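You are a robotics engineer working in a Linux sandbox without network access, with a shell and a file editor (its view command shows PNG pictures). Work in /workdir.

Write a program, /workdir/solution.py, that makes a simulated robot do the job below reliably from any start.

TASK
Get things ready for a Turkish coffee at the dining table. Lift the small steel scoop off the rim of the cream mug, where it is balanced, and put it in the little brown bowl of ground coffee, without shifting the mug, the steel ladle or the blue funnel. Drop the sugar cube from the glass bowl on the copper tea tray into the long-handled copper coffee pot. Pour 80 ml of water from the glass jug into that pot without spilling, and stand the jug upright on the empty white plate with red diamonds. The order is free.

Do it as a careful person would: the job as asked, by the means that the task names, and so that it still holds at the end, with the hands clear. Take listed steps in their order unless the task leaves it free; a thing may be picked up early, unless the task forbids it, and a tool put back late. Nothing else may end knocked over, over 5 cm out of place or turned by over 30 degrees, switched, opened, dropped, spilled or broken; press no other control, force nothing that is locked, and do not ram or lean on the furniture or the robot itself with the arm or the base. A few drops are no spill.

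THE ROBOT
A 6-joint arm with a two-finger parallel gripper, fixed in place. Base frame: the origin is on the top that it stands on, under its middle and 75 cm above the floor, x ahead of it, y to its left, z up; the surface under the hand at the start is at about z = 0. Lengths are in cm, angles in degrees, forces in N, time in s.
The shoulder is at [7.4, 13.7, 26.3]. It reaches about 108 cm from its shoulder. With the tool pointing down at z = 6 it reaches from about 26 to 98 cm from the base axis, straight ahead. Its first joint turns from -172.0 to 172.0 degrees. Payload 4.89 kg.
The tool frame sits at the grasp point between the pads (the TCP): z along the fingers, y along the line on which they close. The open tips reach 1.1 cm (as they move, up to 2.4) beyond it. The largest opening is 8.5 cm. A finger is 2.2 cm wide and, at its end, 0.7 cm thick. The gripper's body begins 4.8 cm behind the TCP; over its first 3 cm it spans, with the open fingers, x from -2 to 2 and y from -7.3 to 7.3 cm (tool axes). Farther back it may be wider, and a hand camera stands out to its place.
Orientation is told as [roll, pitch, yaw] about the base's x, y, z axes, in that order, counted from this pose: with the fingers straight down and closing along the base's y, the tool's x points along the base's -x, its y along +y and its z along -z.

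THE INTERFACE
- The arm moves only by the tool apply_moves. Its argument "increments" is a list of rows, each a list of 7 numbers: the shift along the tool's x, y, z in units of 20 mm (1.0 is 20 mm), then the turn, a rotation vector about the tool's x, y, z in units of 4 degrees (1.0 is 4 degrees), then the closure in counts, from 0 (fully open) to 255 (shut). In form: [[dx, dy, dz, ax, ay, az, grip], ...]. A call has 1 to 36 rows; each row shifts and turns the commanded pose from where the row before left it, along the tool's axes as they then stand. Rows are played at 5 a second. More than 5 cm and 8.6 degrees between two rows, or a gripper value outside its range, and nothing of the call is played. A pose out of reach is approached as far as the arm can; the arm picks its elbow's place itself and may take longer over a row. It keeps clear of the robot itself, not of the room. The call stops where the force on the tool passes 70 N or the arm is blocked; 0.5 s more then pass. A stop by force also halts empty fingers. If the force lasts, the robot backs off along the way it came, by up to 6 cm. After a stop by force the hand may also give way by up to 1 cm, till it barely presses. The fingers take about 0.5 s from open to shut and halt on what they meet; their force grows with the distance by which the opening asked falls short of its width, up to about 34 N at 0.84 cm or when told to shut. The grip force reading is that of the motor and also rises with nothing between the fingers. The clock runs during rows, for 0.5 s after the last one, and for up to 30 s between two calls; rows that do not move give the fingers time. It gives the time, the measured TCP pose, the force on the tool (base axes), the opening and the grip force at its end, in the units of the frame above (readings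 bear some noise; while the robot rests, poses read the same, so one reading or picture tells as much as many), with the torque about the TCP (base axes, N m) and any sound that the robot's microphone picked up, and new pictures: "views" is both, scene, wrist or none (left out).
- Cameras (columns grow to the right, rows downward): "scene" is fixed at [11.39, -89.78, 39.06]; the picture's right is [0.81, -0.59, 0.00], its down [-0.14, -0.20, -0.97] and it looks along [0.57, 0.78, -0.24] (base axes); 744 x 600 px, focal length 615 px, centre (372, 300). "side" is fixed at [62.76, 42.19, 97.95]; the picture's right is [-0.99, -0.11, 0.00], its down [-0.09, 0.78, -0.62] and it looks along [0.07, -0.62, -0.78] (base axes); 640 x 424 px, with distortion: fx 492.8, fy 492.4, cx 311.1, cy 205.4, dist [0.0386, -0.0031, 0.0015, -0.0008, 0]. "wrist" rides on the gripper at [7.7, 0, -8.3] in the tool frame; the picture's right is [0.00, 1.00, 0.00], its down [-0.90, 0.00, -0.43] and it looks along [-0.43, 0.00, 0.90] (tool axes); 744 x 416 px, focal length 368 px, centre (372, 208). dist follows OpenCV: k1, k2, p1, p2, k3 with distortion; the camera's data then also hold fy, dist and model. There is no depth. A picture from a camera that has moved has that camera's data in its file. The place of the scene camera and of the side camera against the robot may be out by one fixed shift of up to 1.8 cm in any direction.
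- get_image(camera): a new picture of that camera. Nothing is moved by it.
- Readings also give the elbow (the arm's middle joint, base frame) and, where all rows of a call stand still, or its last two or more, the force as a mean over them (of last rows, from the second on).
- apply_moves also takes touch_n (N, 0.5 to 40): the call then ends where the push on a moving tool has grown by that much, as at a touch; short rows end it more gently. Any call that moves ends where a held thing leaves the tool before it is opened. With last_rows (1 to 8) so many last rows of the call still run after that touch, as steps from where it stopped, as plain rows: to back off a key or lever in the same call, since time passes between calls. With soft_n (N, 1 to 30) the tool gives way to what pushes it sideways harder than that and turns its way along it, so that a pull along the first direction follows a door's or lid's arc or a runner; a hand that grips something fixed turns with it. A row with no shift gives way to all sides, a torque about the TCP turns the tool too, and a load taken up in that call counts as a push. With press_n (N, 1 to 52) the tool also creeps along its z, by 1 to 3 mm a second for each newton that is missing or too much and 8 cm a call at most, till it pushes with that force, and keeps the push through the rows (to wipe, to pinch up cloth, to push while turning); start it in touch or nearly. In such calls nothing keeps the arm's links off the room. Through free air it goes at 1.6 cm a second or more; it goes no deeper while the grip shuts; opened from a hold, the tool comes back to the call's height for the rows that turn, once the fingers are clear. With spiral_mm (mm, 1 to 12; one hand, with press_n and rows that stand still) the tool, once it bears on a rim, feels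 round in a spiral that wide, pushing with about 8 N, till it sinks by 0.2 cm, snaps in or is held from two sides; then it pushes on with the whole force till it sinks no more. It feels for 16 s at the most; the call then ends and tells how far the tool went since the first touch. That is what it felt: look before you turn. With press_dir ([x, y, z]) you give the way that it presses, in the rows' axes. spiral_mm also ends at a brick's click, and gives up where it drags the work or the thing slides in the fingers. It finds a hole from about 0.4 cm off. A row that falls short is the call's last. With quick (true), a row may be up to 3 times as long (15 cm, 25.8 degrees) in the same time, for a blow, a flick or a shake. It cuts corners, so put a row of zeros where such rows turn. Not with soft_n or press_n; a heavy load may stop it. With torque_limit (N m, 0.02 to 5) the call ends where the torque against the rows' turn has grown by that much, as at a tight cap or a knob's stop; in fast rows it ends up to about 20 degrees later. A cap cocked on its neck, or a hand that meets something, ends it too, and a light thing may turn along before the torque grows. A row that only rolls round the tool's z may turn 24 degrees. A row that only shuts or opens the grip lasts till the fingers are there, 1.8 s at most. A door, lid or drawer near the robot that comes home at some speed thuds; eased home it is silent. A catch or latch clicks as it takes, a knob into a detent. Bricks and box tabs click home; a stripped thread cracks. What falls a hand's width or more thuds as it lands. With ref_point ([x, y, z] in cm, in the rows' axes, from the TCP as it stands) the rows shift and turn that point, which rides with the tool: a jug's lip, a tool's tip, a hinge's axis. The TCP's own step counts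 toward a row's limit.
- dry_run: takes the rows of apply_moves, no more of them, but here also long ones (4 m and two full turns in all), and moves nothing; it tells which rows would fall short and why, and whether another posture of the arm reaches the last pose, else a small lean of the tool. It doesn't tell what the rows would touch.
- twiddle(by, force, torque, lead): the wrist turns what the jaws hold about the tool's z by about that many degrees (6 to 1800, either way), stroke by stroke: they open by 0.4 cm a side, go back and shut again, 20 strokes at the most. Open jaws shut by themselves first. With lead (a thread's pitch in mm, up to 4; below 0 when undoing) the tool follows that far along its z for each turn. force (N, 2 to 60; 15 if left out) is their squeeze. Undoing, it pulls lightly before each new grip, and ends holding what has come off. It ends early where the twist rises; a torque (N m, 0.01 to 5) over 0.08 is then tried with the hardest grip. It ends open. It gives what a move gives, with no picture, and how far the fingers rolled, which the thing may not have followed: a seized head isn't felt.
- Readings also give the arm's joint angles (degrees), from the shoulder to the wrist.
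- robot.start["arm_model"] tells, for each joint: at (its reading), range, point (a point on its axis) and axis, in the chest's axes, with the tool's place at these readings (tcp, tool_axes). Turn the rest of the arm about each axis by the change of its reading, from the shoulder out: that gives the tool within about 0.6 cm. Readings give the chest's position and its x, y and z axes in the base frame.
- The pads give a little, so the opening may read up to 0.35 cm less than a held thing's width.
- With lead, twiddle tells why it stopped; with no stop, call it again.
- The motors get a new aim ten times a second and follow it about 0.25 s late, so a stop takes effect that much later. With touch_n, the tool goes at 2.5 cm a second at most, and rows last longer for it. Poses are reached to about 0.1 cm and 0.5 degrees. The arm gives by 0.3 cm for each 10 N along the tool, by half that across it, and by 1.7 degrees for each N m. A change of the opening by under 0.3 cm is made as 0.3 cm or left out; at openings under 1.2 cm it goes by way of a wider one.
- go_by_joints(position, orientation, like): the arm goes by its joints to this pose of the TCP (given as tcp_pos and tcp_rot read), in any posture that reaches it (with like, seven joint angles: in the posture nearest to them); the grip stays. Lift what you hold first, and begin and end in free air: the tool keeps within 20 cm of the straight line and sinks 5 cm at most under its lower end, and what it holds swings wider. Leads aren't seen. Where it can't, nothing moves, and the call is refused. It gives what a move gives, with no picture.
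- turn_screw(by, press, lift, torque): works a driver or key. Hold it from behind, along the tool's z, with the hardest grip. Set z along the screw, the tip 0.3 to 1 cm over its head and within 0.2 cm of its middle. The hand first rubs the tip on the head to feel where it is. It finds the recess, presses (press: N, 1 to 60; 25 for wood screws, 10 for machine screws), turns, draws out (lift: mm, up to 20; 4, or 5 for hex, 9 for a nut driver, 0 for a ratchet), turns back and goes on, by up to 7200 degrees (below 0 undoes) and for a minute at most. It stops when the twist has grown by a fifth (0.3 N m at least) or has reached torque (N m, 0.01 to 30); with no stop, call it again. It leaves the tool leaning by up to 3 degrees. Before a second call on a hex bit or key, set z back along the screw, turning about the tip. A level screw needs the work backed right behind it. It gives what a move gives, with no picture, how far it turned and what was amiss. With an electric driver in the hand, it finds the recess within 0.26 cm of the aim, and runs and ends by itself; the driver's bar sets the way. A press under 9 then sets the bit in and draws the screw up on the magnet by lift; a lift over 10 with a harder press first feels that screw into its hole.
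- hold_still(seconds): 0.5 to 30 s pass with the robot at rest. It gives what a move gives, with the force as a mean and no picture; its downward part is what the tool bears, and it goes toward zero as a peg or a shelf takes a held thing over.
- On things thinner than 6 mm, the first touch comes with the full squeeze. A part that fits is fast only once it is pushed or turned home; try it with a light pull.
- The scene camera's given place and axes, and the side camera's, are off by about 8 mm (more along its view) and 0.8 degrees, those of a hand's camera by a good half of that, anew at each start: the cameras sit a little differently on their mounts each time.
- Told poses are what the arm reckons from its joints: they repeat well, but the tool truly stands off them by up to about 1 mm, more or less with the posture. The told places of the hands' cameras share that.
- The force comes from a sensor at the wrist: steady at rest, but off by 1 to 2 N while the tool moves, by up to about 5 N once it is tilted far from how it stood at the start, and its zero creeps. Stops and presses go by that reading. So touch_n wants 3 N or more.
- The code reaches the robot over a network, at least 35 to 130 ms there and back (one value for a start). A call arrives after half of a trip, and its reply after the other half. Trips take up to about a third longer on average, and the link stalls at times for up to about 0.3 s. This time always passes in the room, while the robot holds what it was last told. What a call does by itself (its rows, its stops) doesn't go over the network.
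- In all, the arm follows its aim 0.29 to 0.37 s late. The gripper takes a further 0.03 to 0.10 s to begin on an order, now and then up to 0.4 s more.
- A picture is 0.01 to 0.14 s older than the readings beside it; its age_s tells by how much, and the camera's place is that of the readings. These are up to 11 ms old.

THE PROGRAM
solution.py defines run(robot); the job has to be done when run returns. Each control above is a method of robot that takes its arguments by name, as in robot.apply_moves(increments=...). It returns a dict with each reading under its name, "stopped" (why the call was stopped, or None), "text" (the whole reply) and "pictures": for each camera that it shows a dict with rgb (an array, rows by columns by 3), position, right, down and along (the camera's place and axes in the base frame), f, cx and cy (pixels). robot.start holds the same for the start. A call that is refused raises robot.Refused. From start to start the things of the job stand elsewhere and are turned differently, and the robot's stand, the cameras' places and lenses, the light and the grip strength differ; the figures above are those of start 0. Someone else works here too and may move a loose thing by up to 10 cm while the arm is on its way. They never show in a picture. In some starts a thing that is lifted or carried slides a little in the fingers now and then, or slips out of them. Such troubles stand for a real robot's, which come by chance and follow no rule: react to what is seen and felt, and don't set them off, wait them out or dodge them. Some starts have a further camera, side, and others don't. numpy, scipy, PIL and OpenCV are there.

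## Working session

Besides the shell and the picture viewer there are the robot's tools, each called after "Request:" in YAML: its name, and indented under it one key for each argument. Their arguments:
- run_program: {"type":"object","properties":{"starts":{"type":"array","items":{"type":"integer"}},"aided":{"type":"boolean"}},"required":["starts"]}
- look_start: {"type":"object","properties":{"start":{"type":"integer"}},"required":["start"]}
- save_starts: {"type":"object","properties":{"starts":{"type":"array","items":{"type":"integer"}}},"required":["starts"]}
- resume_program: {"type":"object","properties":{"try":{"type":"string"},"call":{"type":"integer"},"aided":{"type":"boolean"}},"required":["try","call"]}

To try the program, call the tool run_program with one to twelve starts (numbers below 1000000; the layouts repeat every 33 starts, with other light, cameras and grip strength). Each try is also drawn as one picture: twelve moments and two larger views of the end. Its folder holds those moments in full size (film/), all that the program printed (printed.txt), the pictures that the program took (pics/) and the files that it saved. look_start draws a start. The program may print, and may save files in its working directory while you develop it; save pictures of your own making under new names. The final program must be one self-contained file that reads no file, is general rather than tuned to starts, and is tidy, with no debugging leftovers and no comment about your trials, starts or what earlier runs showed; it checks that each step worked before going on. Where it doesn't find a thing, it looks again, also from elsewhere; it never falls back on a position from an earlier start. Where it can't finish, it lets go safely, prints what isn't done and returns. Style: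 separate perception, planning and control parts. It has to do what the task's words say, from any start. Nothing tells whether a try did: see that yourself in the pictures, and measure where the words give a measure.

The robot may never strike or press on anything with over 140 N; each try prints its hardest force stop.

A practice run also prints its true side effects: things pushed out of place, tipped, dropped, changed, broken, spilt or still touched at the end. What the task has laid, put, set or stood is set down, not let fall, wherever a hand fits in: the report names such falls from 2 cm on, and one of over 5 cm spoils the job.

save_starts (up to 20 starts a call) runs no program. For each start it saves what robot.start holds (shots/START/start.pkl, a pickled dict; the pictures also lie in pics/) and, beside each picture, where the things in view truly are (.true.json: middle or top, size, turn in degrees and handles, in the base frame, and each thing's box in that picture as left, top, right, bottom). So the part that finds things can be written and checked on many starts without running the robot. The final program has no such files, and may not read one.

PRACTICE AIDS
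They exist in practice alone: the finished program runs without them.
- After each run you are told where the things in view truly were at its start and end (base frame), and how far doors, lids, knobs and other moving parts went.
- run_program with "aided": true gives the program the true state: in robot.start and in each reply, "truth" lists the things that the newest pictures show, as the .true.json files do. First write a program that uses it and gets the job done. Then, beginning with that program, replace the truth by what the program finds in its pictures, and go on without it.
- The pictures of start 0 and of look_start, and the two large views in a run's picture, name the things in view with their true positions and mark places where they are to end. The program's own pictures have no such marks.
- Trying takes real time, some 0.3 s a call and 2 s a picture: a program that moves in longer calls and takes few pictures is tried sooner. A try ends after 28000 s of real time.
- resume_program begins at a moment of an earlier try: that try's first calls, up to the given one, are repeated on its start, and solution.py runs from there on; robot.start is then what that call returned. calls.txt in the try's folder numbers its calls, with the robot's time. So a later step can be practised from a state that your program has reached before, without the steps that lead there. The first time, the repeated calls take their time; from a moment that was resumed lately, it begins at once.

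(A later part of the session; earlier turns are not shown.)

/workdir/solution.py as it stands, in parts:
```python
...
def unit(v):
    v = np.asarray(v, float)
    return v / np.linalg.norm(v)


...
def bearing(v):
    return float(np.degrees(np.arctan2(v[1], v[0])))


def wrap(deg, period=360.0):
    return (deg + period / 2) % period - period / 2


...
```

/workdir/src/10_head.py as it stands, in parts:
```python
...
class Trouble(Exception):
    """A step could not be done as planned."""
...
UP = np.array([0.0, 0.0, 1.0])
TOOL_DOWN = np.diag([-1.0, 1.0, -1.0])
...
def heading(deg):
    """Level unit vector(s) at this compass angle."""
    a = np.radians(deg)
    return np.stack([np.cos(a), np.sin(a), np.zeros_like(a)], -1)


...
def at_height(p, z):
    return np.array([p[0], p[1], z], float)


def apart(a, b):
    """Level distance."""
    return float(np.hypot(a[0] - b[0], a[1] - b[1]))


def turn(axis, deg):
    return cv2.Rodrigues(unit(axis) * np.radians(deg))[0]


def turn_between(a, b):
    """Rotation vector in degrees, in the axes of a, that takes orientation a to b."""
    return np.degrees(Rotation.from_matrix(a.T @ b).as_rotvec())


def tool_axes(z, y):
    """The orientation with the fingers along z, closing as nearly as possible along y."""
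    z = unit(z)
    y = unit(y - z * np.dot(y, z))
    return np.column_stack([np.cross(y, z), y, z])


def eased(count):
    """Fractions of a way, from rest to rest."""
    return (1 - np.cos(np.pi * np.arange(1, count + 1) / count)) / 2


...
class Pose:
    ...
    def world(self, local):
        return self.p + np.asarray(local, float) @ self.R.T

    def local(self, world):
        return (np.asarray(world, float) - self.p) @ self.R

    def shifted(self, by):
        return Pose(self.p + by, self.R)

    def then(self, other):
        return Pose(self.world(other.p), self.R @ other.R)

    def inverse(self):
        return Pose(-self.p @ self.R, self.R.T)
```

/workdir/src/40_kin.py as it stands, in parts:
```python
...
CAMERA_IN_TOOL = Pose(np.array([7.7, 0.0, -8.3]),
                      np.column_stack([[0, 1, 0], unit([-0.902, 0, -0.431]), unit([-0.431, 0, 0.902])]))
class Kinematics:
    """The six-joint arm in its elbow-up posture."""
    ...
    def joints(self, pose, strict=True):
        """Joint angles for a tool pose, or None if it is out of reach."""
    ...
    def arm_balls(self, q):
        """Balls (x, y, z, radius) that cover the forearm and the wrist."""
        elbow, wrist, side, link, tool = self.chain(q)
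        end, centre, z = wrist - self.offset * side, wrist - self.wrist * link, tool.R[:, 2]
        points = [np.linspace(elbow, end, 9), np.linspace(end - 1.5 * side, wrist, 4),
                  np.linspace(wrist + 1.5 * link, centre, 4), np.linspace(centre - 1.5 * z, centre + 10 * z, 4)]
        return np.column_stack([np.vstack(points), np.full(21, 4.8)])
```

View /workdir/v/a.png

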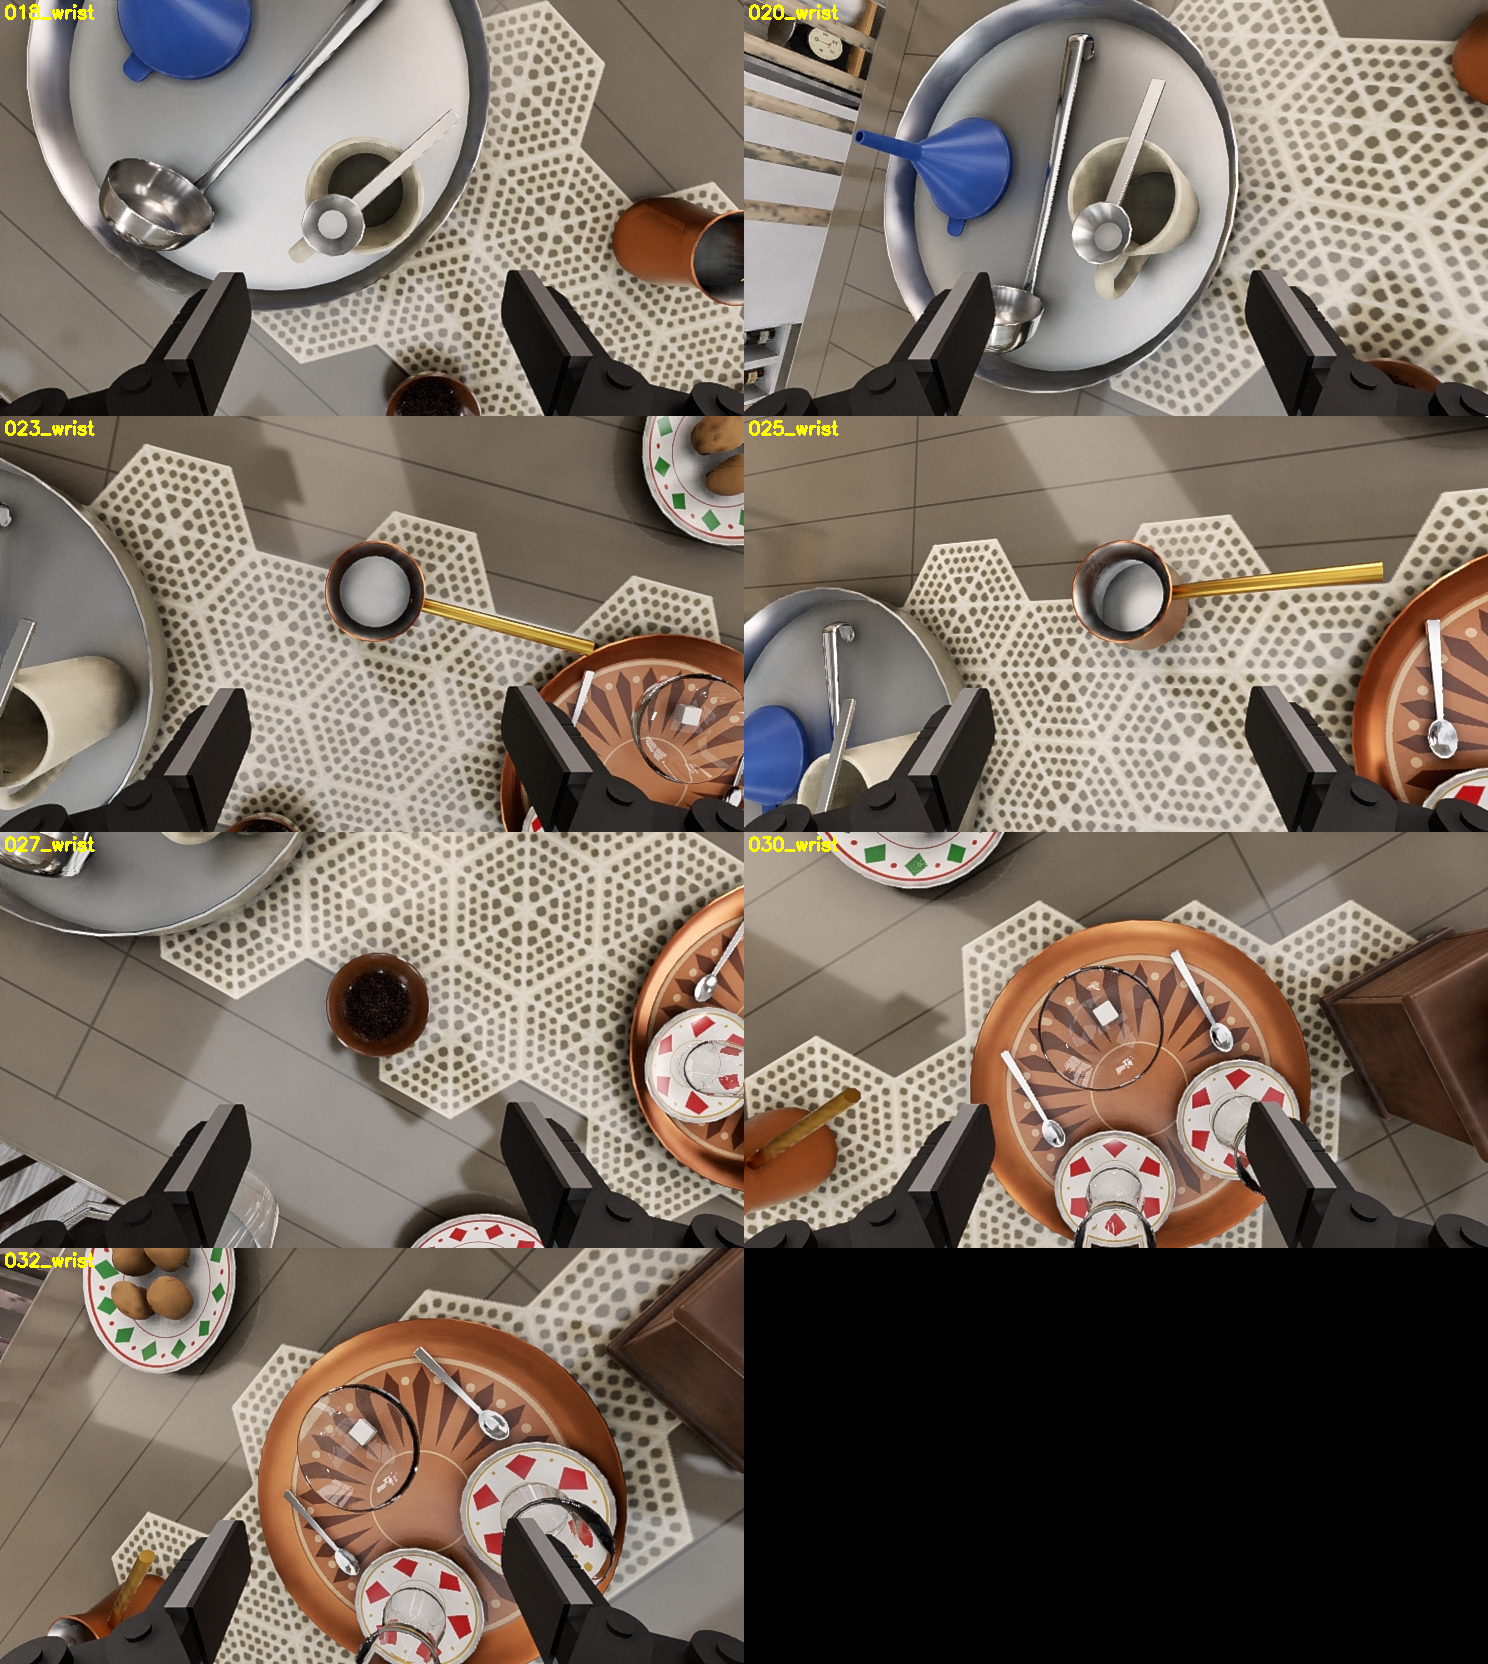

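View /workdir/v/b.png

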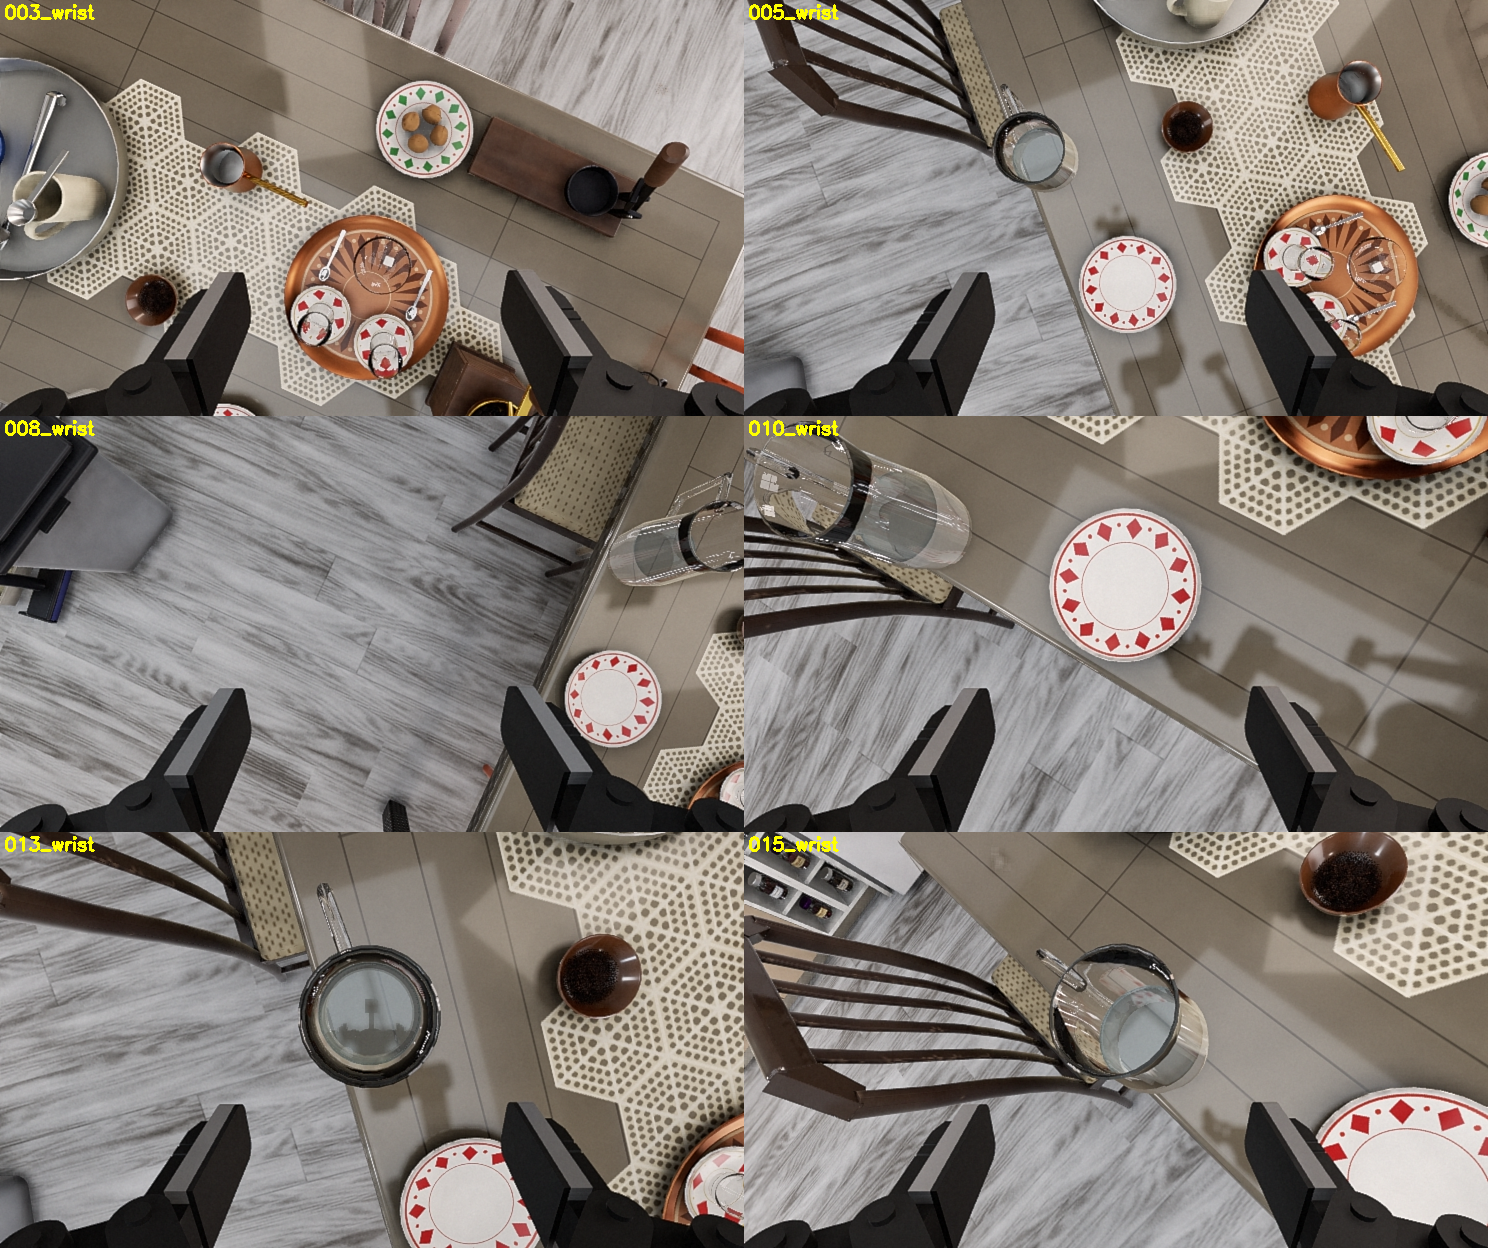

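```bash
cd /workdir && cat > src/15_things.py <<'EOF'


# ======================================================================================================================
# The things of the job
# ======================================================================================================================

# The jug's own frame lies in the middle of its foot. Its wall has ten flats, and a corner under the handle.
JUG_PROFILE = np.array([(4.8, 0), (5.2, 2.5), (5.4, 5), (5.2, 8), (4.8, 11), (4.4, 14.5), (4.8, 17.1)])  # radius, z
JUG_HANDLE = np.array([(6.5, 14.4), (8.3, 14.2), (10, 14), (9.9, 11.5), (9.8, 9), (9.6, 6.6), (7.5, 5.9)])
JUG_RIM, JUG_HEIGHT = JUG_PROFILE[-1]
POT_RIM, POT_HEIGHT, POT_BELLY, POT_HANDLE = 3.55, 8.3, 4.1, 15.0
MUG_RIM, MUG_HEIGHT = 3.9, 9.9
BOWL_RIM, BOWL_HEIGHT = 4.4, 2.9
PLATE_RIM, PLATE_HEIGHT, PLATE_FLOOR = 8.5, 2.5, 1.0
TRAY_RIM, TRAY_HEIGHT, TEA_GLASS_HEIGHT = 14.5, 2.0, 10.0
CUBE_SIDE, CUBE_HEIGHT = 1.6, 1.1
WATER_WANTED = 80.0


@dataclass
class Place:
    """Where a thing is, and the compass angle of its handle or of a side."""
    p: np.ndarray
    yaw: float = 0.0
EOF
cat > src/50_plan.py <<'EOF'


# Balls (x, y, z, radius) in the tool frame that cover the gripper's body and the camera, and the shut fingers.
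HAND_BALLS = np.array([(0, 0, -9, 4.5), (0, 0, -13, 4.5), (0, 4.5, -6.5, 2.8), (0, -4.5, -6.5, 2.8),
                       (8, 2, -9.5, 3), (8, -2, -9.5, 3), (0, 0, -2, 2.5), (0, 0, 0.9, 1.5)], float)
NO_BALLS = np.empty((0, 4))
CARRY_HEIGHT = 13.0     # what stands on the table is lower than this
POUR_TILTS = (0, 12, 25, 37, 50, 60, 70, 78, 85)


def between(a, b):
    """The straight way from pose a to pose b, as a function of 0..1."""
    swing = np.radians(turn_between(a.R, b.R))
    return lambda t: Pose(a.p + (b.p - a.p) * t, a.R @ cv2.Rodrigues(swing * t)[0])


def moved(balls, pose):
    return np.column_stack([pose.world(balls[:, :3]), balls[:, 3]])


def jug_balls(handle):
    """Points on the jug, in its own frame, with the handle at this angle."""
    wall = [np.column_stack([r * heading(np.arange(0, 360, 20.0)) + z * UP, np.zeros(18)]) for r, z in JUG_PROFILE]
    return np.vstack(wall + [[*(r * heading(handle) + z * UP), 0.7] for r, z in JUG_HANDLE])


def posts_of(name, place):
    """Upright cylinders (x, y, radius, top) that cover a thing."""
    along = {"jug": [(0, 5.5, JUG_HEIGHT), (7, 1.2, 15), (9.5, 1.2, 15)],
             "pot": [(0, POT_BELLY, 4), (0, POT_RIM, POT_HEIGHT)] + [(d, 1.3, 8.4 + 0.15 * d) for d in range(5, 16, 2)],
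             "mug": [(0, 8.5, 12)], "bowl": [(0, BOWL_RIM, BOWL_HEIGHT)], "plate": [(0, PLATE_RIM, PLATE_HEIGHT)],
             "tray": [(0, TRAY_RIM, TEA_GLASS_HEIGHT)]}.get(name, [])
    return np.array([[*(place.p + d * heading(place.yaw))[:2], r, top] for d, r, top in along]).reshape(-1, 4)


def pouring(pot, course, tilt):
    """The jug's pose (x toward the fingers), tilted toward this compass angle with its lip over the pot."""
    R = turn(heading(course + 90), tilt) @ turn(UP, course + 180)
    under_lip = np.max((JUG_PROFILE - JUG_PROFILE[-1]) @ [np.sin(np.radians(tilt)), -np.cos(np.radians(tilt))])
    foot = np.interp(tilt, [15, 50], [CARRY_HEIGHT, 4.5])
    lip = at_height(pot - heading(course), max(POT_HEIGHT + 2.0, foot + under_lip))
    return Pose(lip - R @ [-JUG_RIM, 0, JUG_HEIGHT], R)


class Planner:
    """Chooses postures and ways that keep the arm, the hand and its load clear of the things on the table."""

    def __init__(self, kinematics, places):
        self.kin = kinematics
        self.places = places
        self.load = NO_BALLS

    def balls(self, q):
        return np.vstack([self.kin.arm_balls(q), moved(np.vstack([HAND_BALLS, self.load]), self.kin.pose(q))])

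    def gap(self, balls, ignore=()):
        """The least distance of the balls from the table and the known things."""
        posts = np.vstack([[0, 0, 1e3, 0]] + [posts_of(*item) for item in self.places.items() if item[0] not in ignore])
        beside = np.linalg.norm(balls[:, None, :2] - posts[:, :2], axis=2) - posts[:, 2]
        above = balls[:, 2:3] - posts[:, 3]
        gaps = np.where((beside > 0) & (above > 0), np.hypot(beside, above), np.maximum(beside, above))
        return float(np.min(gaps - balls[:, 3:]))

    def route(self, start, end, height):
        """A way between two postures that arches up to this height over the table, as a function of 0..1."""
        def posture(t, lift):
            return start + (end - start) * t - lift * np.sqrt(max(np.sin(np.pi * t), 0)) * np.array([0, 1, 0, 1, 0, 0])

        def lowest(balls):
            return np.min(balls[:, 2] - balls[:, 3])

        ends = [(self.kin.pose(q).p, self.balls(q)) for q in (start, end)]
        margin = min([3.0] + [self.gap(balls) - 0.3 for _, balls in ends])

        def clear(q):
            balls, at = self.balls(q), self.kin.pose(q).p
            floor = min([height] + [lowest(b) + apart(p, at) for p, b in ends]) - 1.0
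            return lowest(balls) > floor and self.gap(balls) > margin

        for lift in range(0, 41, 2):
            if all(clear(posture(t, lift)) for t in eased(24)):
                return lambda t: self.kin.pose(posture(t, lift))
        raise Trouble("there is no free way for the arm")

    def view(self, now, eye, target):
        """The posture nearest to the present one that puts the camera at the eye and the target into the picture."""
        options = []
        for extra, pixel in ((0, (0, -35)), (40, (-110, -50)), (40, (110, -50))):
            aim = tool_axes([*pixel, 368.0], np.array([0, 1.0, 0]))
            for roll in range(0, 360, 15):
                camera = Pose(eye, tool_axes(target - eye, heading(roll) + 1e-3 * UP) @ aim.T)
                q = self.kin.joints(camera.then(CAMERA_IN_TOOL.inverse()))
                if q is not None:
                    options.append((extra + 3 * max(0, 35 - q[2]) + np.abs(q - now).max(), q))
        return next((q for _, q in sorted(options, key=lambda o: o[0]) if self.gap(self.balls(q)) > 3), None)

    def strain(self, poses, ignore=()):
        """A cost for passing through these tool poses: it grows near things, the table and the joints' limits."""
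        postures = [self.kin.joints(pose) for pose in poses]
        if any(q is None for q in postures) or np.abs(np.diff(postures, axis=0)).max(initial=0) > 60:
            return np.inf
        arm = np.vstack([self.kin.arm_balls(q) for q in postures])
        arm_gap = self.gap(arm)
        hand_gap = self.gap(np.vstack([moved(HAND_BALLS[:6], pose) for pose in poses]), ignore)
        if min(arm_gap, hand_gap) < 1.0:
            return np.inf
        slack = np.minimum(postures - self.kin.limits[:, 0], self.kin.limits[:, 1] - postures).min(axis=0)
        return (max(0, 6 - arm_gap) ** 2 + max(0, 4 - hand_gap) ** 2 + max(0, 15 - np.min(arm[:, 2] - arm[:, 3]))
                + 0.2 * np.maximum(0, 15 - slack).sum())

    def pour_course(self, pinch, handle):
        """Cost and compass angle of the best way to tilt the jug over the pot; pinch is the tool in the jug's frame."""
        pot, shape, best = self.places["pot"].p, jug_balls(handle), (np.inf, None)
        for course in np.arange(0, 360, 5.0):
            jugs = [pouring(pot, course, tilt) for tilt in POUR_TILTS]
            cost = self.strain([jug.then(pinch) for jug in jugs], ["jug"])
            if cost < best[0]:
                swept = np.vstack([moved(shape, jug) for jug in jugs])
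                gap = self.gap(swept, ["jug", "pot"])
                if gap > 1.2 and self.gap(swept, ["jug"]) > 0.9:
                    best = min(best, (cost + max(0, 4 - gap) ** 2, course), key=lambda b: b[0])
        return best

    def standing(self, pinch, handle):
        """Cost and pose of the jug for the best way to stand it on the plate."""
        options = []
        for yaw in range(0, 360, 10):
            jug = Pose(at_height(self.places["plate"].p, PLATE_FLOOR), turn(UP, yaw))
            cost = self.strain([jug.then(pinch).shifted(up * UP) for up in (-1.5, 8)], ["jug"])
            gap = self.gap(moved(jug_balls(handle), jug.shifted(4 * UP)), ["jug", "plate"])
            options.append((cost + max(0, 4 - gap) ** 2 if gap > 0.5 else np.inf, jug))
        return min(options, key=lambda o: o[0])

    def jug_grasp(self, to_pour=True):
        """The jug's pose, the tool in its frame and its handle's angle there, for a deep pinch on a flat of the wall.

        The pinch is chosen so that it also serves for pouring and for standing the jug on the plate.
        """
        place, best = self.places["jug"], (np.inf, None)
        for pitch in (0, 12, -12, 20, -20):
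            for side in (1, -1):
                pinch = Pose(np.array([4.35, 0, 12.8]), turn([0, 1, 0], -1) @ turn([1, 0, 0], pitch)
                             @ tool_axes(-UP, np.array([side, 0, 0.0])))
                for extra, handle in ((0, 54), (0, -54), (1, 90), (1, -90), (6, 126), (6, -126)):
                    jug = Pose(at_height(place.p, 0), turn(UP, place.yaw - handle))
                    cost = extra + abs(pitch) + self.strain([jug.then(pinch).shifted(up * UP) for up in (0, 9)], ["jug"])
                    if cost < best[0]:
                        cost += self.standing(pinch, handle)[0]
                    if cost < best[0] and to_pour:
                        cost += self.pour_course(pinch, handle)[0]
                    if cost < best[0]:
                        best = cost, (jug, pinch, handle)
        if best[1] is None:
            raise Trouble("no grasp of the jug is within reach")
        return best[1]
EOF
cat > src/60_arm.py <<'EOF'


# ======================================================================================================================
# Control
# ======================================================================================================================

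BRISK, STEADY, GENTLE = (4.5, 8.0), (3.0, 6.0), (1.5, 4.0)      # cm and degrees a row
OPEN, SHUT = 8.5, 0.0


def paced(way, pace):
    """Stretches of poses along a way, each from rest to rest and short enough for one call."""
    marks = eased(40)
    poses = [way(0.0)] + [way(t) for t in marks]
    rows = np.cumsum([0] + [max(np.linalg.norm(b.p - a.p) / pace[0], np.linalg.norm(turn_between(a.R, b.R)) / pace[1],
                                1e-6) for a, b in zip(poses, poses[1:])])
    count = int(rows[-1] / 22) + 1
    shares = eased(int(rows[-1] / count * np.pi / 2) + 1)
    return [[way(t) for t in np.interp((k + shares) / count * rows[-1], rows, np.r_[0, marks])] for k in range(count)]


class Arm:
    """Turns poses into the robot's calls and keeps its newest readings."""

    def __init__(self, robot, kinematics):
        self.robot, self.kin = robot, kinematics
        self.reading = robot.start
        self.aim = self.pose
        self.opening = OPEN

    @property
    def pose(self):
        return Pose(np.array(self.reading["tcp_pos"], float),
                    Rotation.from_euler("xyz", self.reading["tcp_rot"], degrees=True).as_matrix() @ TOOL_DOWN)

    @property
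    def posture(self):
        return self.kin.joints(self.aim, strict=False)

    @property
    def width(self):
        return self.reading["gripper_width"]

    def play(self, poses, **options):
        """One call through these poses. Tells why it stopped short, or None."""
        counts = float(np.interp(self.opening, [0, 3.47, 4.16, 8.5], [255, 150, 130, 0]))
        rows = [[*(a.local(b.p) / 2).tolist(), *(turn_between(a.R, b.R) / 4).tolist(), counts]
                for a, b in zip([self.aim] + poses, poses)]
        self.reading = self.robot.apply_moves(increments=rows, views="none", **options)
        stop = self.reading["stopped"]
        if not stop and np.linalg.norm(self.pose.p - poses[-1].p) > 1.2:
            stop = "the arm fell short of its aim"
        self.aim = self.pose if stop else poses[-1]
        return stop

    def move(self, way, pace):
        for poses in paced(way, pace):
            stop = self.play(poses)
            if stop:
                raise Trouble(stop)

    def straight(self, pose, pace=STEADY):
        self.move(between(self.aim, pose), pace)

    def feel(self, pose, force):
        """Goes straight toward the pose till it meets this force. Tells whether it did."""
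        return any(self.play(poses, touch_n=force) for poses in paced(between(self.aim, pose), (0.6, 2.0)))

    def grip(self, opening):
        self.opening = opening
        self.play([self.aim] * 3)

    def weigh(self, seconds=0.5):
        """Time and mean upward force on the tool, at rest."""
        self.reading = self.robot.hold_still(seconds=seconds)
        return self.reading["t"], self.reading["mean force"][2]

    def picture(self):
        return self.robot.get_image(camera="wrist")["pictures"]["wrist"]
EOF
cat > dev/truth.py <<'EOF'


def true_places(things):
    T = {}
    for x in things:
        if x['name'] == 'meze plate' and 'plate' in T: continue
        T.setdefault(x['name'], x)
    P = {}
    if 'glass jug' in T:
        j = T['glass jug']; P['jug'] = Place(at_height(np.array(j['centre']) - 2.58 * heading(j['yaw']), 0), j['yaw'])
    if 'copper coffee pot' in T:
        t = T['copper coffee pot']; P['pot'] = Place(at_height(np.array(t['centre']) - 5.55 * heading(t['yaw']), 8.3), t['yaw'])
    if 'mug' in T:
        t = T['mug']; P['mug'] = Place(at_height(np.array(t['centre']) - 1.9 * heading(t['yaw']), 9.9), t['yaw'])
    for k, n in (('bowl', 'ground coffee bowl'), ('plate', 'meze plate'), ('tray', 'tea tray'), ('cube', 'sugar cube'), ('scoop', 'coffee scoop')):
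        if n in T: P[k] = Place(np.array(T[n]['centre'], float), T[n]['yaw'])
    return P
EOF
cat > dev/p1.py <<'EOF'
import pickle, json, glob, sys, time
def layout(n):
    s = pickle.load(open(f'shots/{n}/start.pkl', 'rb'))
    things = sum([json.load(open(f))['things'] for f in sorted(glob.glob(f'shots/{n}/pics/*.true.json'))], [])
    return s, things
if __name__ == '__main__':
  for n in map(int, sys.argv[1:]):
    s, things = layout(n); P = true_places(things)
    if 'tray' not in P: P['tray'] = Place(np.array([47, -32, 1.0]) if P['pot'].p[1] < -30 else P['cube'].p + [1, -7, 0])
    pl = Planner(Kinematics(s), P); t0 = time.time()
    try:
        jug, pinch, handle = pl.jug_grasp()
    except Trouble as e: print(n, e); continue
    c, course = pl.pour_course(pinch, handle); c2, st = pl.standing(pinch, handle)
    print(n, 'handle', handle, 'z', pinch.R[:, 2].round(2), 'y', pinch.R[0, 1].round(), 'course', course, round(c, 1), 'stand', round(c2, 1), [pl.kin.joints(pouring(P['pot'].p, course, t).then(pinch)).round().astype(int).tolist() for t in (0, 70, 85)], round(time.time() - t0, 1))
EOF
cat > mk.sh <<'EOF'
#!/bin/bash
# usage: mk.sh out extra...
out=$1; shift
cat src/10_head.py src/15_things.py $(ls src/2*.py src/3*.py 2>/dev/null) src/40_kin.py src/50_plan.py src/60_arm.py "$@" > $out
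EOF
chmod +x mk.sh; ./mk.sh /tmp/p1.py dev/truth.py dev/p1.py && python3 /tmp/p1.py 0 1 2 5 23 27 29; python3 -c "
import json,glob
print({x['name'] for f in glob.glob('shots/*/pics/*.true.json') for x in json.load(open(f))['things']})"
```

```text
0 handle -54 z [ 0.02  0.   -1.  ] y 1.0 course 235.0 10.4 stand 0.0 [[-34, 53, 39, 93, 89, 1], [-51, 63, 48, 73, 24, -41], [-53, 78, 19, 20, 18, -78]] 2.0
1 handle 54 z [ 0.02  0.   -1.  ] y 1.0 course 235.0 10.4 stand 0.0 [[-34, 53, 39, 93, 89, 1], [-51, 63, 48, 73, 24, -41], [-53, 78, 19, 20, 18, -78]] 1.5
2 handle 54 z [ 0.02  0.   -1.  ] y 1.0 course 235.0 10.4 stand 0.0 [[-34, 53, 39, 93, 89, 1], [-51, 63, 48, 73, 24, -41], [-53, 78, 19, 20, 18, -78]] 1.8
5 handle -54 z [ 0.02 -0.21 -0.98] y 1.0 course 250.0 4.3 stand 0.0 [[-35, 41, 65, 117, 86, -14], [-51, 62, 50, 69, 26, -50], [-53, 78, 18, 17, 21, -81]] 4.2
23 handle 54 z [ 0.02  0.   -1.  ] y 1.0 course 320.0 0.0 stand 0.0 [[-8, -41, 143, 101, 89, -58], [-26, 18, 127, 74, 77, -85], [-27, 28, 120, 62, 77, -89]] 1.0
27 handle -54 z [ 0.02  0.   -1.  ] y 1.0 course 320.0 0.0 stand 0.4 [[-8, -41, 143, 101, 89, -58], [-26, 18, 127, 74, 77, -85], [-27, 28, 120, 62, 77, -89]] 0.9
29 handle 54 z [ 0.02 -0.34 -0.94] y 1.0 course 5.0 0.0 stand 0.0 [[-25, -33, 140, 96, 73, -121], [-11, 28, 111, 67, 85, -95], [-10, 37, 102, 53, 85, -91]] 2.3
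{'coffee cup', 'tea glass', 'ground coffee bowl', 'lever nutcracker', 'nutcracker lever', 'tea saucer', 'tea spoon', 'copper coffee pot', 'mug', 'glass jug', 'coffee scoop', 'hand coffee mill', 'coffee mill crank', 'walnut', 'sugar bowl', 'funnel', 'meze plate', 'tea tray', 'sugar cube', 'ladle', 'round baking tray'}
```

```bash
cd /workdir && cat > dev/e7.py <<'EOF'


def run(robot):
    kin = Kinematics(robot.start); a = Arm(robot, kin)
    P = true_places(robot.start['truth']); P.setdefault('tray', Place(np.array([47, -32, 1.0])))
    pl = Planner(kin, P)
    def travel(pose, height=26, pace=BRISK):
        q = kin.joints(pose) if isinstance(pose, Pose) else pose
        a.move(pl.route(a.posture, q, height), pace)
    def tr(name):
        t = [x for c in ('scene', 'side') for x in robot.get_image(camera=c)['truth'] if x['name'] == name]
        return [v for k, v in t[0].items() if k in ('centre', 'yaw', 'tilt', 'foot_top_z')] if t else None
    def st(tag, name=None):
        r = a.reading
        print(tag, r['t'], r['tcp_pos'], r['tcp_rot'], r['contact_force'], r['gripper_width'], r['grasp_force'], tr(name) if name else '')
    pot = P['pot'].p
    jug, pinch, handle = pl.jug_grasp(); G = jug.then(pinch)
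    travel(G.shifted(9 * UP)); a.grip(3.5); print('touch', a.feel(G, 6)); a.grip(SHUT); st('shut')
    a.straight(G.shifted(9 * UP), GENTLE); pl.load = moved(jug_balls(handle), pinch.inverse()); del P['jug']
    a.picture()
    course = pl.pour_course(pinch, handle)[1]; q0 = kin.joints(pouring(pot, course, 0).then(pinch))
    cam = pinch.then(CAMERA_IN_TOOL)
    def peeks(slant):
        out = []
        for az in range(-60, 61, 10):
            ray = np.sin(np.radians(slant)) * heading(az) - np.cos(np.radians(slant)) * UP
            u, v = (ray @ cam.R)[:2] / (ray @ cam.R)[2] * 368
            if abs(u) > 300 or not -130 < v < 40: continue
            for yaw in range(0, 360, 15):
                R = turn(UP, yaw); eye = pot - R @ ray * (CARRY_HEIGHT + cam.p[2] - pot[2]) / -ray[2]
                q = kin.joints(Pose(eye - R @ cam.p, R).then(pinch))
                if q is not None and q[2] > 30 and abs(wrap(yaw + az - P['pot'].yaw, 180)) > 20: out.append((abs(q - q0).max() + abs(v + 60) / 5, q))
        return min(out, key=lambda o: o[0])[1]
    looks = [peeks(s) for s in (22, 30, 37)]
    def look():
        for q in looks: travel(q, CARRY_HEIGHT, STEADY); a.weigh(1); a.picture()
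    look()
    way = lambda t0, t1: (lambda t: pouring(pot, course, t0 + (t1 - t0) * t).then(pinch))
    def watch(n):
        w = np.array([a.weigh() for i in range(n)]); return (w[:, 1] - w[0, 1]) * 102
    travel(q0, CARRY_HEIGHT, STEADY); th = 52; a.move(way(0, th), STEADY); total = 0
    while total < 40 and th < 85:
        a.play([way(th, th + 1.5)(1)]); th += 1.5; w = watch(5)
        if w[-1] > 5:
            robot.get_image(camera='scene'); robot.get_image(camera='side') if 'side' in robot.start['pictures'] else 0; total += w[-1] * 1.5
        print(th, w.round().astype(int).tolist())
    a.move(way(th, 0), STEADY); look()
    travel(q0, CARRY_HEIGHT, STEADY); a.move(way(0, th - 5), STEADY); a.move(way(th - 5, th), GENTLE); print(th, watch(15).round().astype(int).tolist())
    a.move(way(th, 0), STEADY); look()
    S = pl.standing(pinch, handle)[1].then(pinch)
    travel(S.shifted(8 * UP), CARRY_HEIGHT, STEADY); a.picture(); a.straight(S.shifted(2.0 * UP), GENTLE); st('over')
    print('touch', a.feel(S.shifted(-1.5 * UP), 4)); st('down'); a.grip(3.5); a.straight(a.aim.shifted(9 * UP), GENTLE)
    pl.load = NO_BALLS; P['jug'] = Place(at_height(P['plate'].p, 0), bearing(S.then(pinch.inverse()).R[:, 0]) + handle)
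    a.grip(OPEN)
    inward = unit(at_height(kin.base - pot, 0)); side = np.cross(inward, UP)
    for eye in (at_height(pot, 26), at_height(pot, 24) + 10 * side):
        travel(pl.view(a.posture, eye, pot)); a.picture()
    # cube
    c = P['cube']; away = bearing(c.p - P['tray'].p)
    opts = [Pose(at_height(c.p, 3.6), tool_axes(-UP, heading(c.yaw + 90 * k))) for k in range(4)]
    G = min(opts, key=lambda g: pl.strain([g, g.shifted(10 * UP)], ['tray']) + abs(wrap(bearing(g.R[:, 0]) - away)) / 20)
    a.grip(3.2); travel(G.shifted(10 * UP)); a.straight(G.shifted(2.5 * UP)); a.picture(); print('touch', a.feel(G.shifted(-1 * UP), 4)); st('cube floor')
    a.straight(a.pose.shifted(0.35 * UP), GENTLE); a.grip(1.2); st('cube shut'); a.straight(G.shifted(12 * UP)); st('cube up'); a.picture()
    opts = [Pose(at_height(pot, 10.0), tool_axes(-UP, heading(k))) for k in range(0, 360, 15)]
    D = min(opts, key=lambda g: pl.strain([g, g.shifted(6 * UP)]) + (abs(kin.joints(g, False) - a.posture).max() / 20))
    travel(D.shifted(6 * UP), CARRY_HEIGHT); a.picture(); a.straight(D); a.grip(2.4); a.straight(D.shifted(8 * UP)); a.grip(OPEN); a.picture()
    # scoop
    s = P['scoop']; at = at_height(s.p + 4.7 * heading(s.yaw), 9.65); out = unit(at_height(at - kin.base, 0))
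    best = None
    for lean in range(0, 41, 2):
        for sg in (1, -1):
            z = -UP * np.cos(np.radians(lean)) + out * np.sin(np.radians(lean))
            R = tool_axes(z, sg * np.cross(heading(s.yaw), z))
            g = Pose(at - 1.6 * z, R)
            if R[:, 0] @ heading(s.yaw) < 0 and np.isfinite(pl.strain([g, g.shifted(3 * UP), g.shifted(-8 * z)], ['mug'])) and best is None: best = g; print('lean', lean)
    G = best; z = G.R[:, 2]
    a.grip(3.0); travel(G.shifted(-8 * z)); a.picture(); a.straight(G.shifted(-3 * z)); print('touch', a.feel(G, 4)); a.picture(); a.grip(SHUT); st('scoop shut'); a.picture()
    a.straight(G.shifted(3 * UP), GENTLE); st('scoop up'); a.picture(); a.straight(a.aim.shifted(-6 * z))
    held = G.inverse().then(Pose(s.p, turn(UP, s.yaw)))
    b = P['bowl'].p; opts = []
    for yaw in range(0, 360, 15):
        R = turn(UP, yaw) @ turn([0, 1, 0], -28)
        cup = at_height(b - 1.0 * heading(yaw), 2.4)
        g = Pose(cup - R @ [-4.3, 0, 0.6], R).then(held.inverse())
        opts.append((pl.strain([g, g.shifted(8 * UP)], ['bowl']) + abs(kin.joints(g, False) - a.posture).max() / 20, g))
    D = min(opts, key=lambda o: o[0])[1]
    travel(D.shifted(8 * UP), CARRY_HEIGHT); a.picture(); a.straight(D.shifted(2 * UP)); a.picture()
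    for i in range(8):
        a.play([a.aim.shifted(-0.4 * UP)]); print(a.reading['tcp_pos'][2], a.reading['contact_force'])
        if a.reading['contact_force'][2] > 2: break
    a.picture(); st('scoop down'); a.grip(2.5); a.picture(); a.straight(a.aim.shifted(-10 * a.aim.R[:, 2])); a.grip(OPEN); a.picture()
EOF
./mk.sh solution.py dev/truth.py dev/e7.py && python3 -c "import solution"
```

```text
(no output)
```

Request:
run_program:
  starts: [0,5]
  aided: true

```text
start 0: the program crashed; ended at 38 s after 17 calls; force stops 1, the hardest at 70 N; side effects: water jug tipped; spilled 13 ml or g; cezve was pushed out of place; coffee bowl was pushed out of place; water jug is still touched; something was spilt; picture: runs/010_start0/film.png
truly, at the start (base frame, cm): ladle middle [111.0, -27.0, 4.8], turned 90.0 degrees; funnel middle [122.0, -26.0, 6.7], turned 90.0 degrees; mug middle [101.0, -27.8, 5.2], turned -90.0 degrees; coffee scoop middle [101.0, -24.3, 9.9], turned 90.0 degrees; ground coffee bowl middle [81.3, -27.4, 1.5], turned 71.0 degrees; sugar cube middle [46.1, -39.4, 1.5], turned 4.0 degrees; copper coffee pot middle [71.5, -43.0, 5.3], turned 180.0 degrees; glass jug middle [81.9, -1.9, 8.5], turned 66.0 degrees; meze plate middle [51.9, -2.2, 1.3], turned -111.0 degrees
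truly, at the end (base frame, cm): ladle middle [111.0, -27.0, 4.8], turned 90.0 degrees; funnel middle [122.0, -26.0, 6.7], turned 90.0 degrees; mug middle [101.0, -27.8, 5.2], turned -90.0 degrees; coffee scoop middle [101.0, -24.3, 9.9], turned 90.0 degrees; ground coffee bowl middle [80.9, -22.7, 1.5], turned 124.0 degrees; sugar cube middle [46.1, -39.4, 1.5], turned 4.0 degrees; copper coffee pot middle [85.0, -20.7, 5.3], turned 179.0 degrees; glass jug middle [87.3, -32.6, 16.5], turned -10.0 degrees; meze plate middle [51.9, -2.2, 1.3], turned -111.0 degrees; tea spoon middle [55.5, -36.1, 0.6], turned 90.0 degrees; tea glass middle [53.0, -26.0, 5.6], turned 0.0 degrees; round baking tray middle [112.0, -27.0, 1.8], turned 0.0 degrees; tea saucer middle [53.0, -26.0, 1.5], turned 0.0 degrees; sugar bowl middle [47.0, -38.5, 2.0], turned 0.0 degrees; tea tray middle [47.0, -32.0, 1.0], turned 0.0 degrees
touch False
shut 14.0 [78.68, -0.5, 12.78] [1.6, 0.0, 30.0] [-0.1, -1.1, 0.8] 0.48 31.6 
Traceback (most recent call last):
  File "solution.py", line 481, in run
    travel(q0, CARRY_HEIGHT, STEADY); th = 52; a.move(way(0, th), STEADY); total = 0
                                               ~~~~~~^^^^^^^^^^^^^^^^^^^^
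  File "solution.py", line 404, in move
    raise Trouble(stop)
<run_path>.Trouble: stopped in row 13: the force on the tool passed its limit at 70 N (the readings are from after the stop); the commanded pose is now the measured one

start 5: the program ran to its end; ended at 265 s after 183 calls; force stops 0; side effects: none; picture: runs/010_start5/film.png
truly, at the start (base frame, cm): ladle middle [111.0, -27.0, 4.8], turned 90.0 degrees; funnel middle [122.0, -26.0, 6.7], turned 90.0 degrees; mug middle [99.9, -25.2, 5.2], turned 86.0 degrees; coffee scoop middle [99.7, -28.7, 9.9], turned -94.0 degrees; ground coffee bowl middle [80.7, -16.4, 1.5], turned 24.0 degrees; sugar cube middle [46.1, -39.4, 1.5], turned 4.0 degrees; copper coffee pot middle [71.5, -43.0, 5.3], turned 180.0 degrees; glass jug middle [86.1, 8.5, 8.5], turned 4.0 degrees; meze plate middle [58.6, 2.8, 1.3], turned -161.0 degrees; coffee mill crank middle [23.5, -31.0, 19.3], turned to -0.0 degrees (shut 0.0, open 360.0); tea glass middle [41.0, -26.0, 5.6], turned 0.0 degrees; tea glass middle [53.0, -26.0, 5.6], turned 0.0 degrees; sugar bowl middle [47.0, -38.5, 2.0], turned 0.0 degrees; tea spoon middle [38.5, -36.1, 0.6], turned 90.0 degrees; tea tray middle [47.0, -32.0, 1.0], turned 0.0 degrees; tea saucer middle [41.0, -26.0, 1.5], turned 0.0 degrees
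truly, at the end (base frame, cm): ladle middle [111.0, -27.0, 4.8], turned 90.0 degrees; funnel middle [122.0, -26.0, 6.7], turned 90.0 degrees; mug middle [99.9, -25.2, 5.2], turned 86.0 degrees; coffee scoop middle [78.1, -18.6, 2.5], turned -132.0 degrees; ground coffee bowl middle [80.7, -16.4, 1.5], turned 24.0 degrees; sugar cube middle [76.7, -43.3, 1.0], turned -22.0 degrees; copper coffee pot middle [71.5, -43.0, 5.3], turned 180.0 degrees; glass jug middle [60.3, 0.8, 9.5], turned -53.0 degrees; meze plate middle [58.6, 2.8, 1.3], turned -161.0 degrees; tea glass middle [53.0, -26.0, 5.6], turned 0.0 degrees; tea saucer middle [53.0, -26.0, 1.5], turned 0.0 degrees; tea spoon middle [55.5, -36.1, 0.6], turned 90.0 degrees; tea tray middle [47.0, -32.0, 1.0], turned 0.0 degrees; tea glass middle [41.0, -26.0, 5.6], turned 0.0 degrees; round baking tray middle [112.0, -27.0, 1.8], turned 0.0 degrees; tea saucer middle [41.0, -26.0, 1.5], turned 0.0 degrees
truly, parts that move: coffee mill crank turns from 0 (shut) to 360 (open) degrees: -0 at the start, -0 to -0 on the way, -0 at the end
touch False
shut 19.6 [85.81, 11.92, 12.73] [1.3, -12.0, -32.4] [-1.0, -0.9, 0.4] 0.55 35.6 
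53.5 [0, -1, -1, -6, 0]
55.0 [0, 3, 1, 1, 2]
56.5 [0, -2, 2, 5, 3]
58.0 [0, -2, -4, -6, -8]
59.5 [0, -1, 3, 2, 2]
61.0 [0, 3, 2, -1, 1]
62.5 [0, -4, -3, -5, -8]
64.0 [0, 3, 6, 4, 7]
65.5 [0, 5, 4, 3, 0]
67.0 [0, 2, 4, 7, 6]
68.5 [0, 5, 9, 20, 20]
68.5 [0, 3, 3, 0, -7, 0, -4, -1, 0, 0, 0, 1, 1, 3, 0]
over 182.8 [62.95, 2.81, 15.81] [0.8, -11.8, -89.8] [-0.1, 0.0, -7.9] 0.48 34.8 
touch True
down 184.7 [63.01, 2.82, 14.51] [0.8, -11.8, -89.8] [-0.5, -0.2, -7.8] 0.48 34.6 
touch True
cube floor 215.3 [45.83, -39.39, 3.66] [-0.2, 0.3, 93.9] [0.8, 0.3, 1.5] 3.26 0.1 
cube shut 217.8 [45.83, -39.38, 4.04] [-0.3, 0.3, 93.9] [0.7, 0.3, 0.4] 1.59 17.9 
cube up 219.9 [46.11, -39.36, 15.54] [0.0, -0.1, 93.9] [0.3, 0.3, 0.0] 1.59 17.6 
lean 18
touch False
scoop shut 244.5 [98.94, -33.47, 11.16] [17.4, -4.4, -95.6] [0.5, -0.2, 1.1] 1.04 37.0 
scoop up 246.2 [98.96, -33.4, 14.2] [17.4, -4.5, -95.6] [0.6, 0.3, 0.4] 1.04 36.7 
8.78 [-0.3, 0.1, 0.9]
8.38 [-0.6, 0.5, 0.5]
7.99 [-0.6, 0.0, 0.6]
7.53 [-0.6, 0.4, 0.1]
7.18 [-0.4, 0.1, 0.6]
6.82 [-0.8, -0.3, 1.9]
6.48 [-1.0, -0.2, 3.2]
scoop down 259.2 [75.81, -20.69, 6.48] [18.3, -32.2, -137.0] [-1.0, -0.2, 3.2] 1.04 37.3
```

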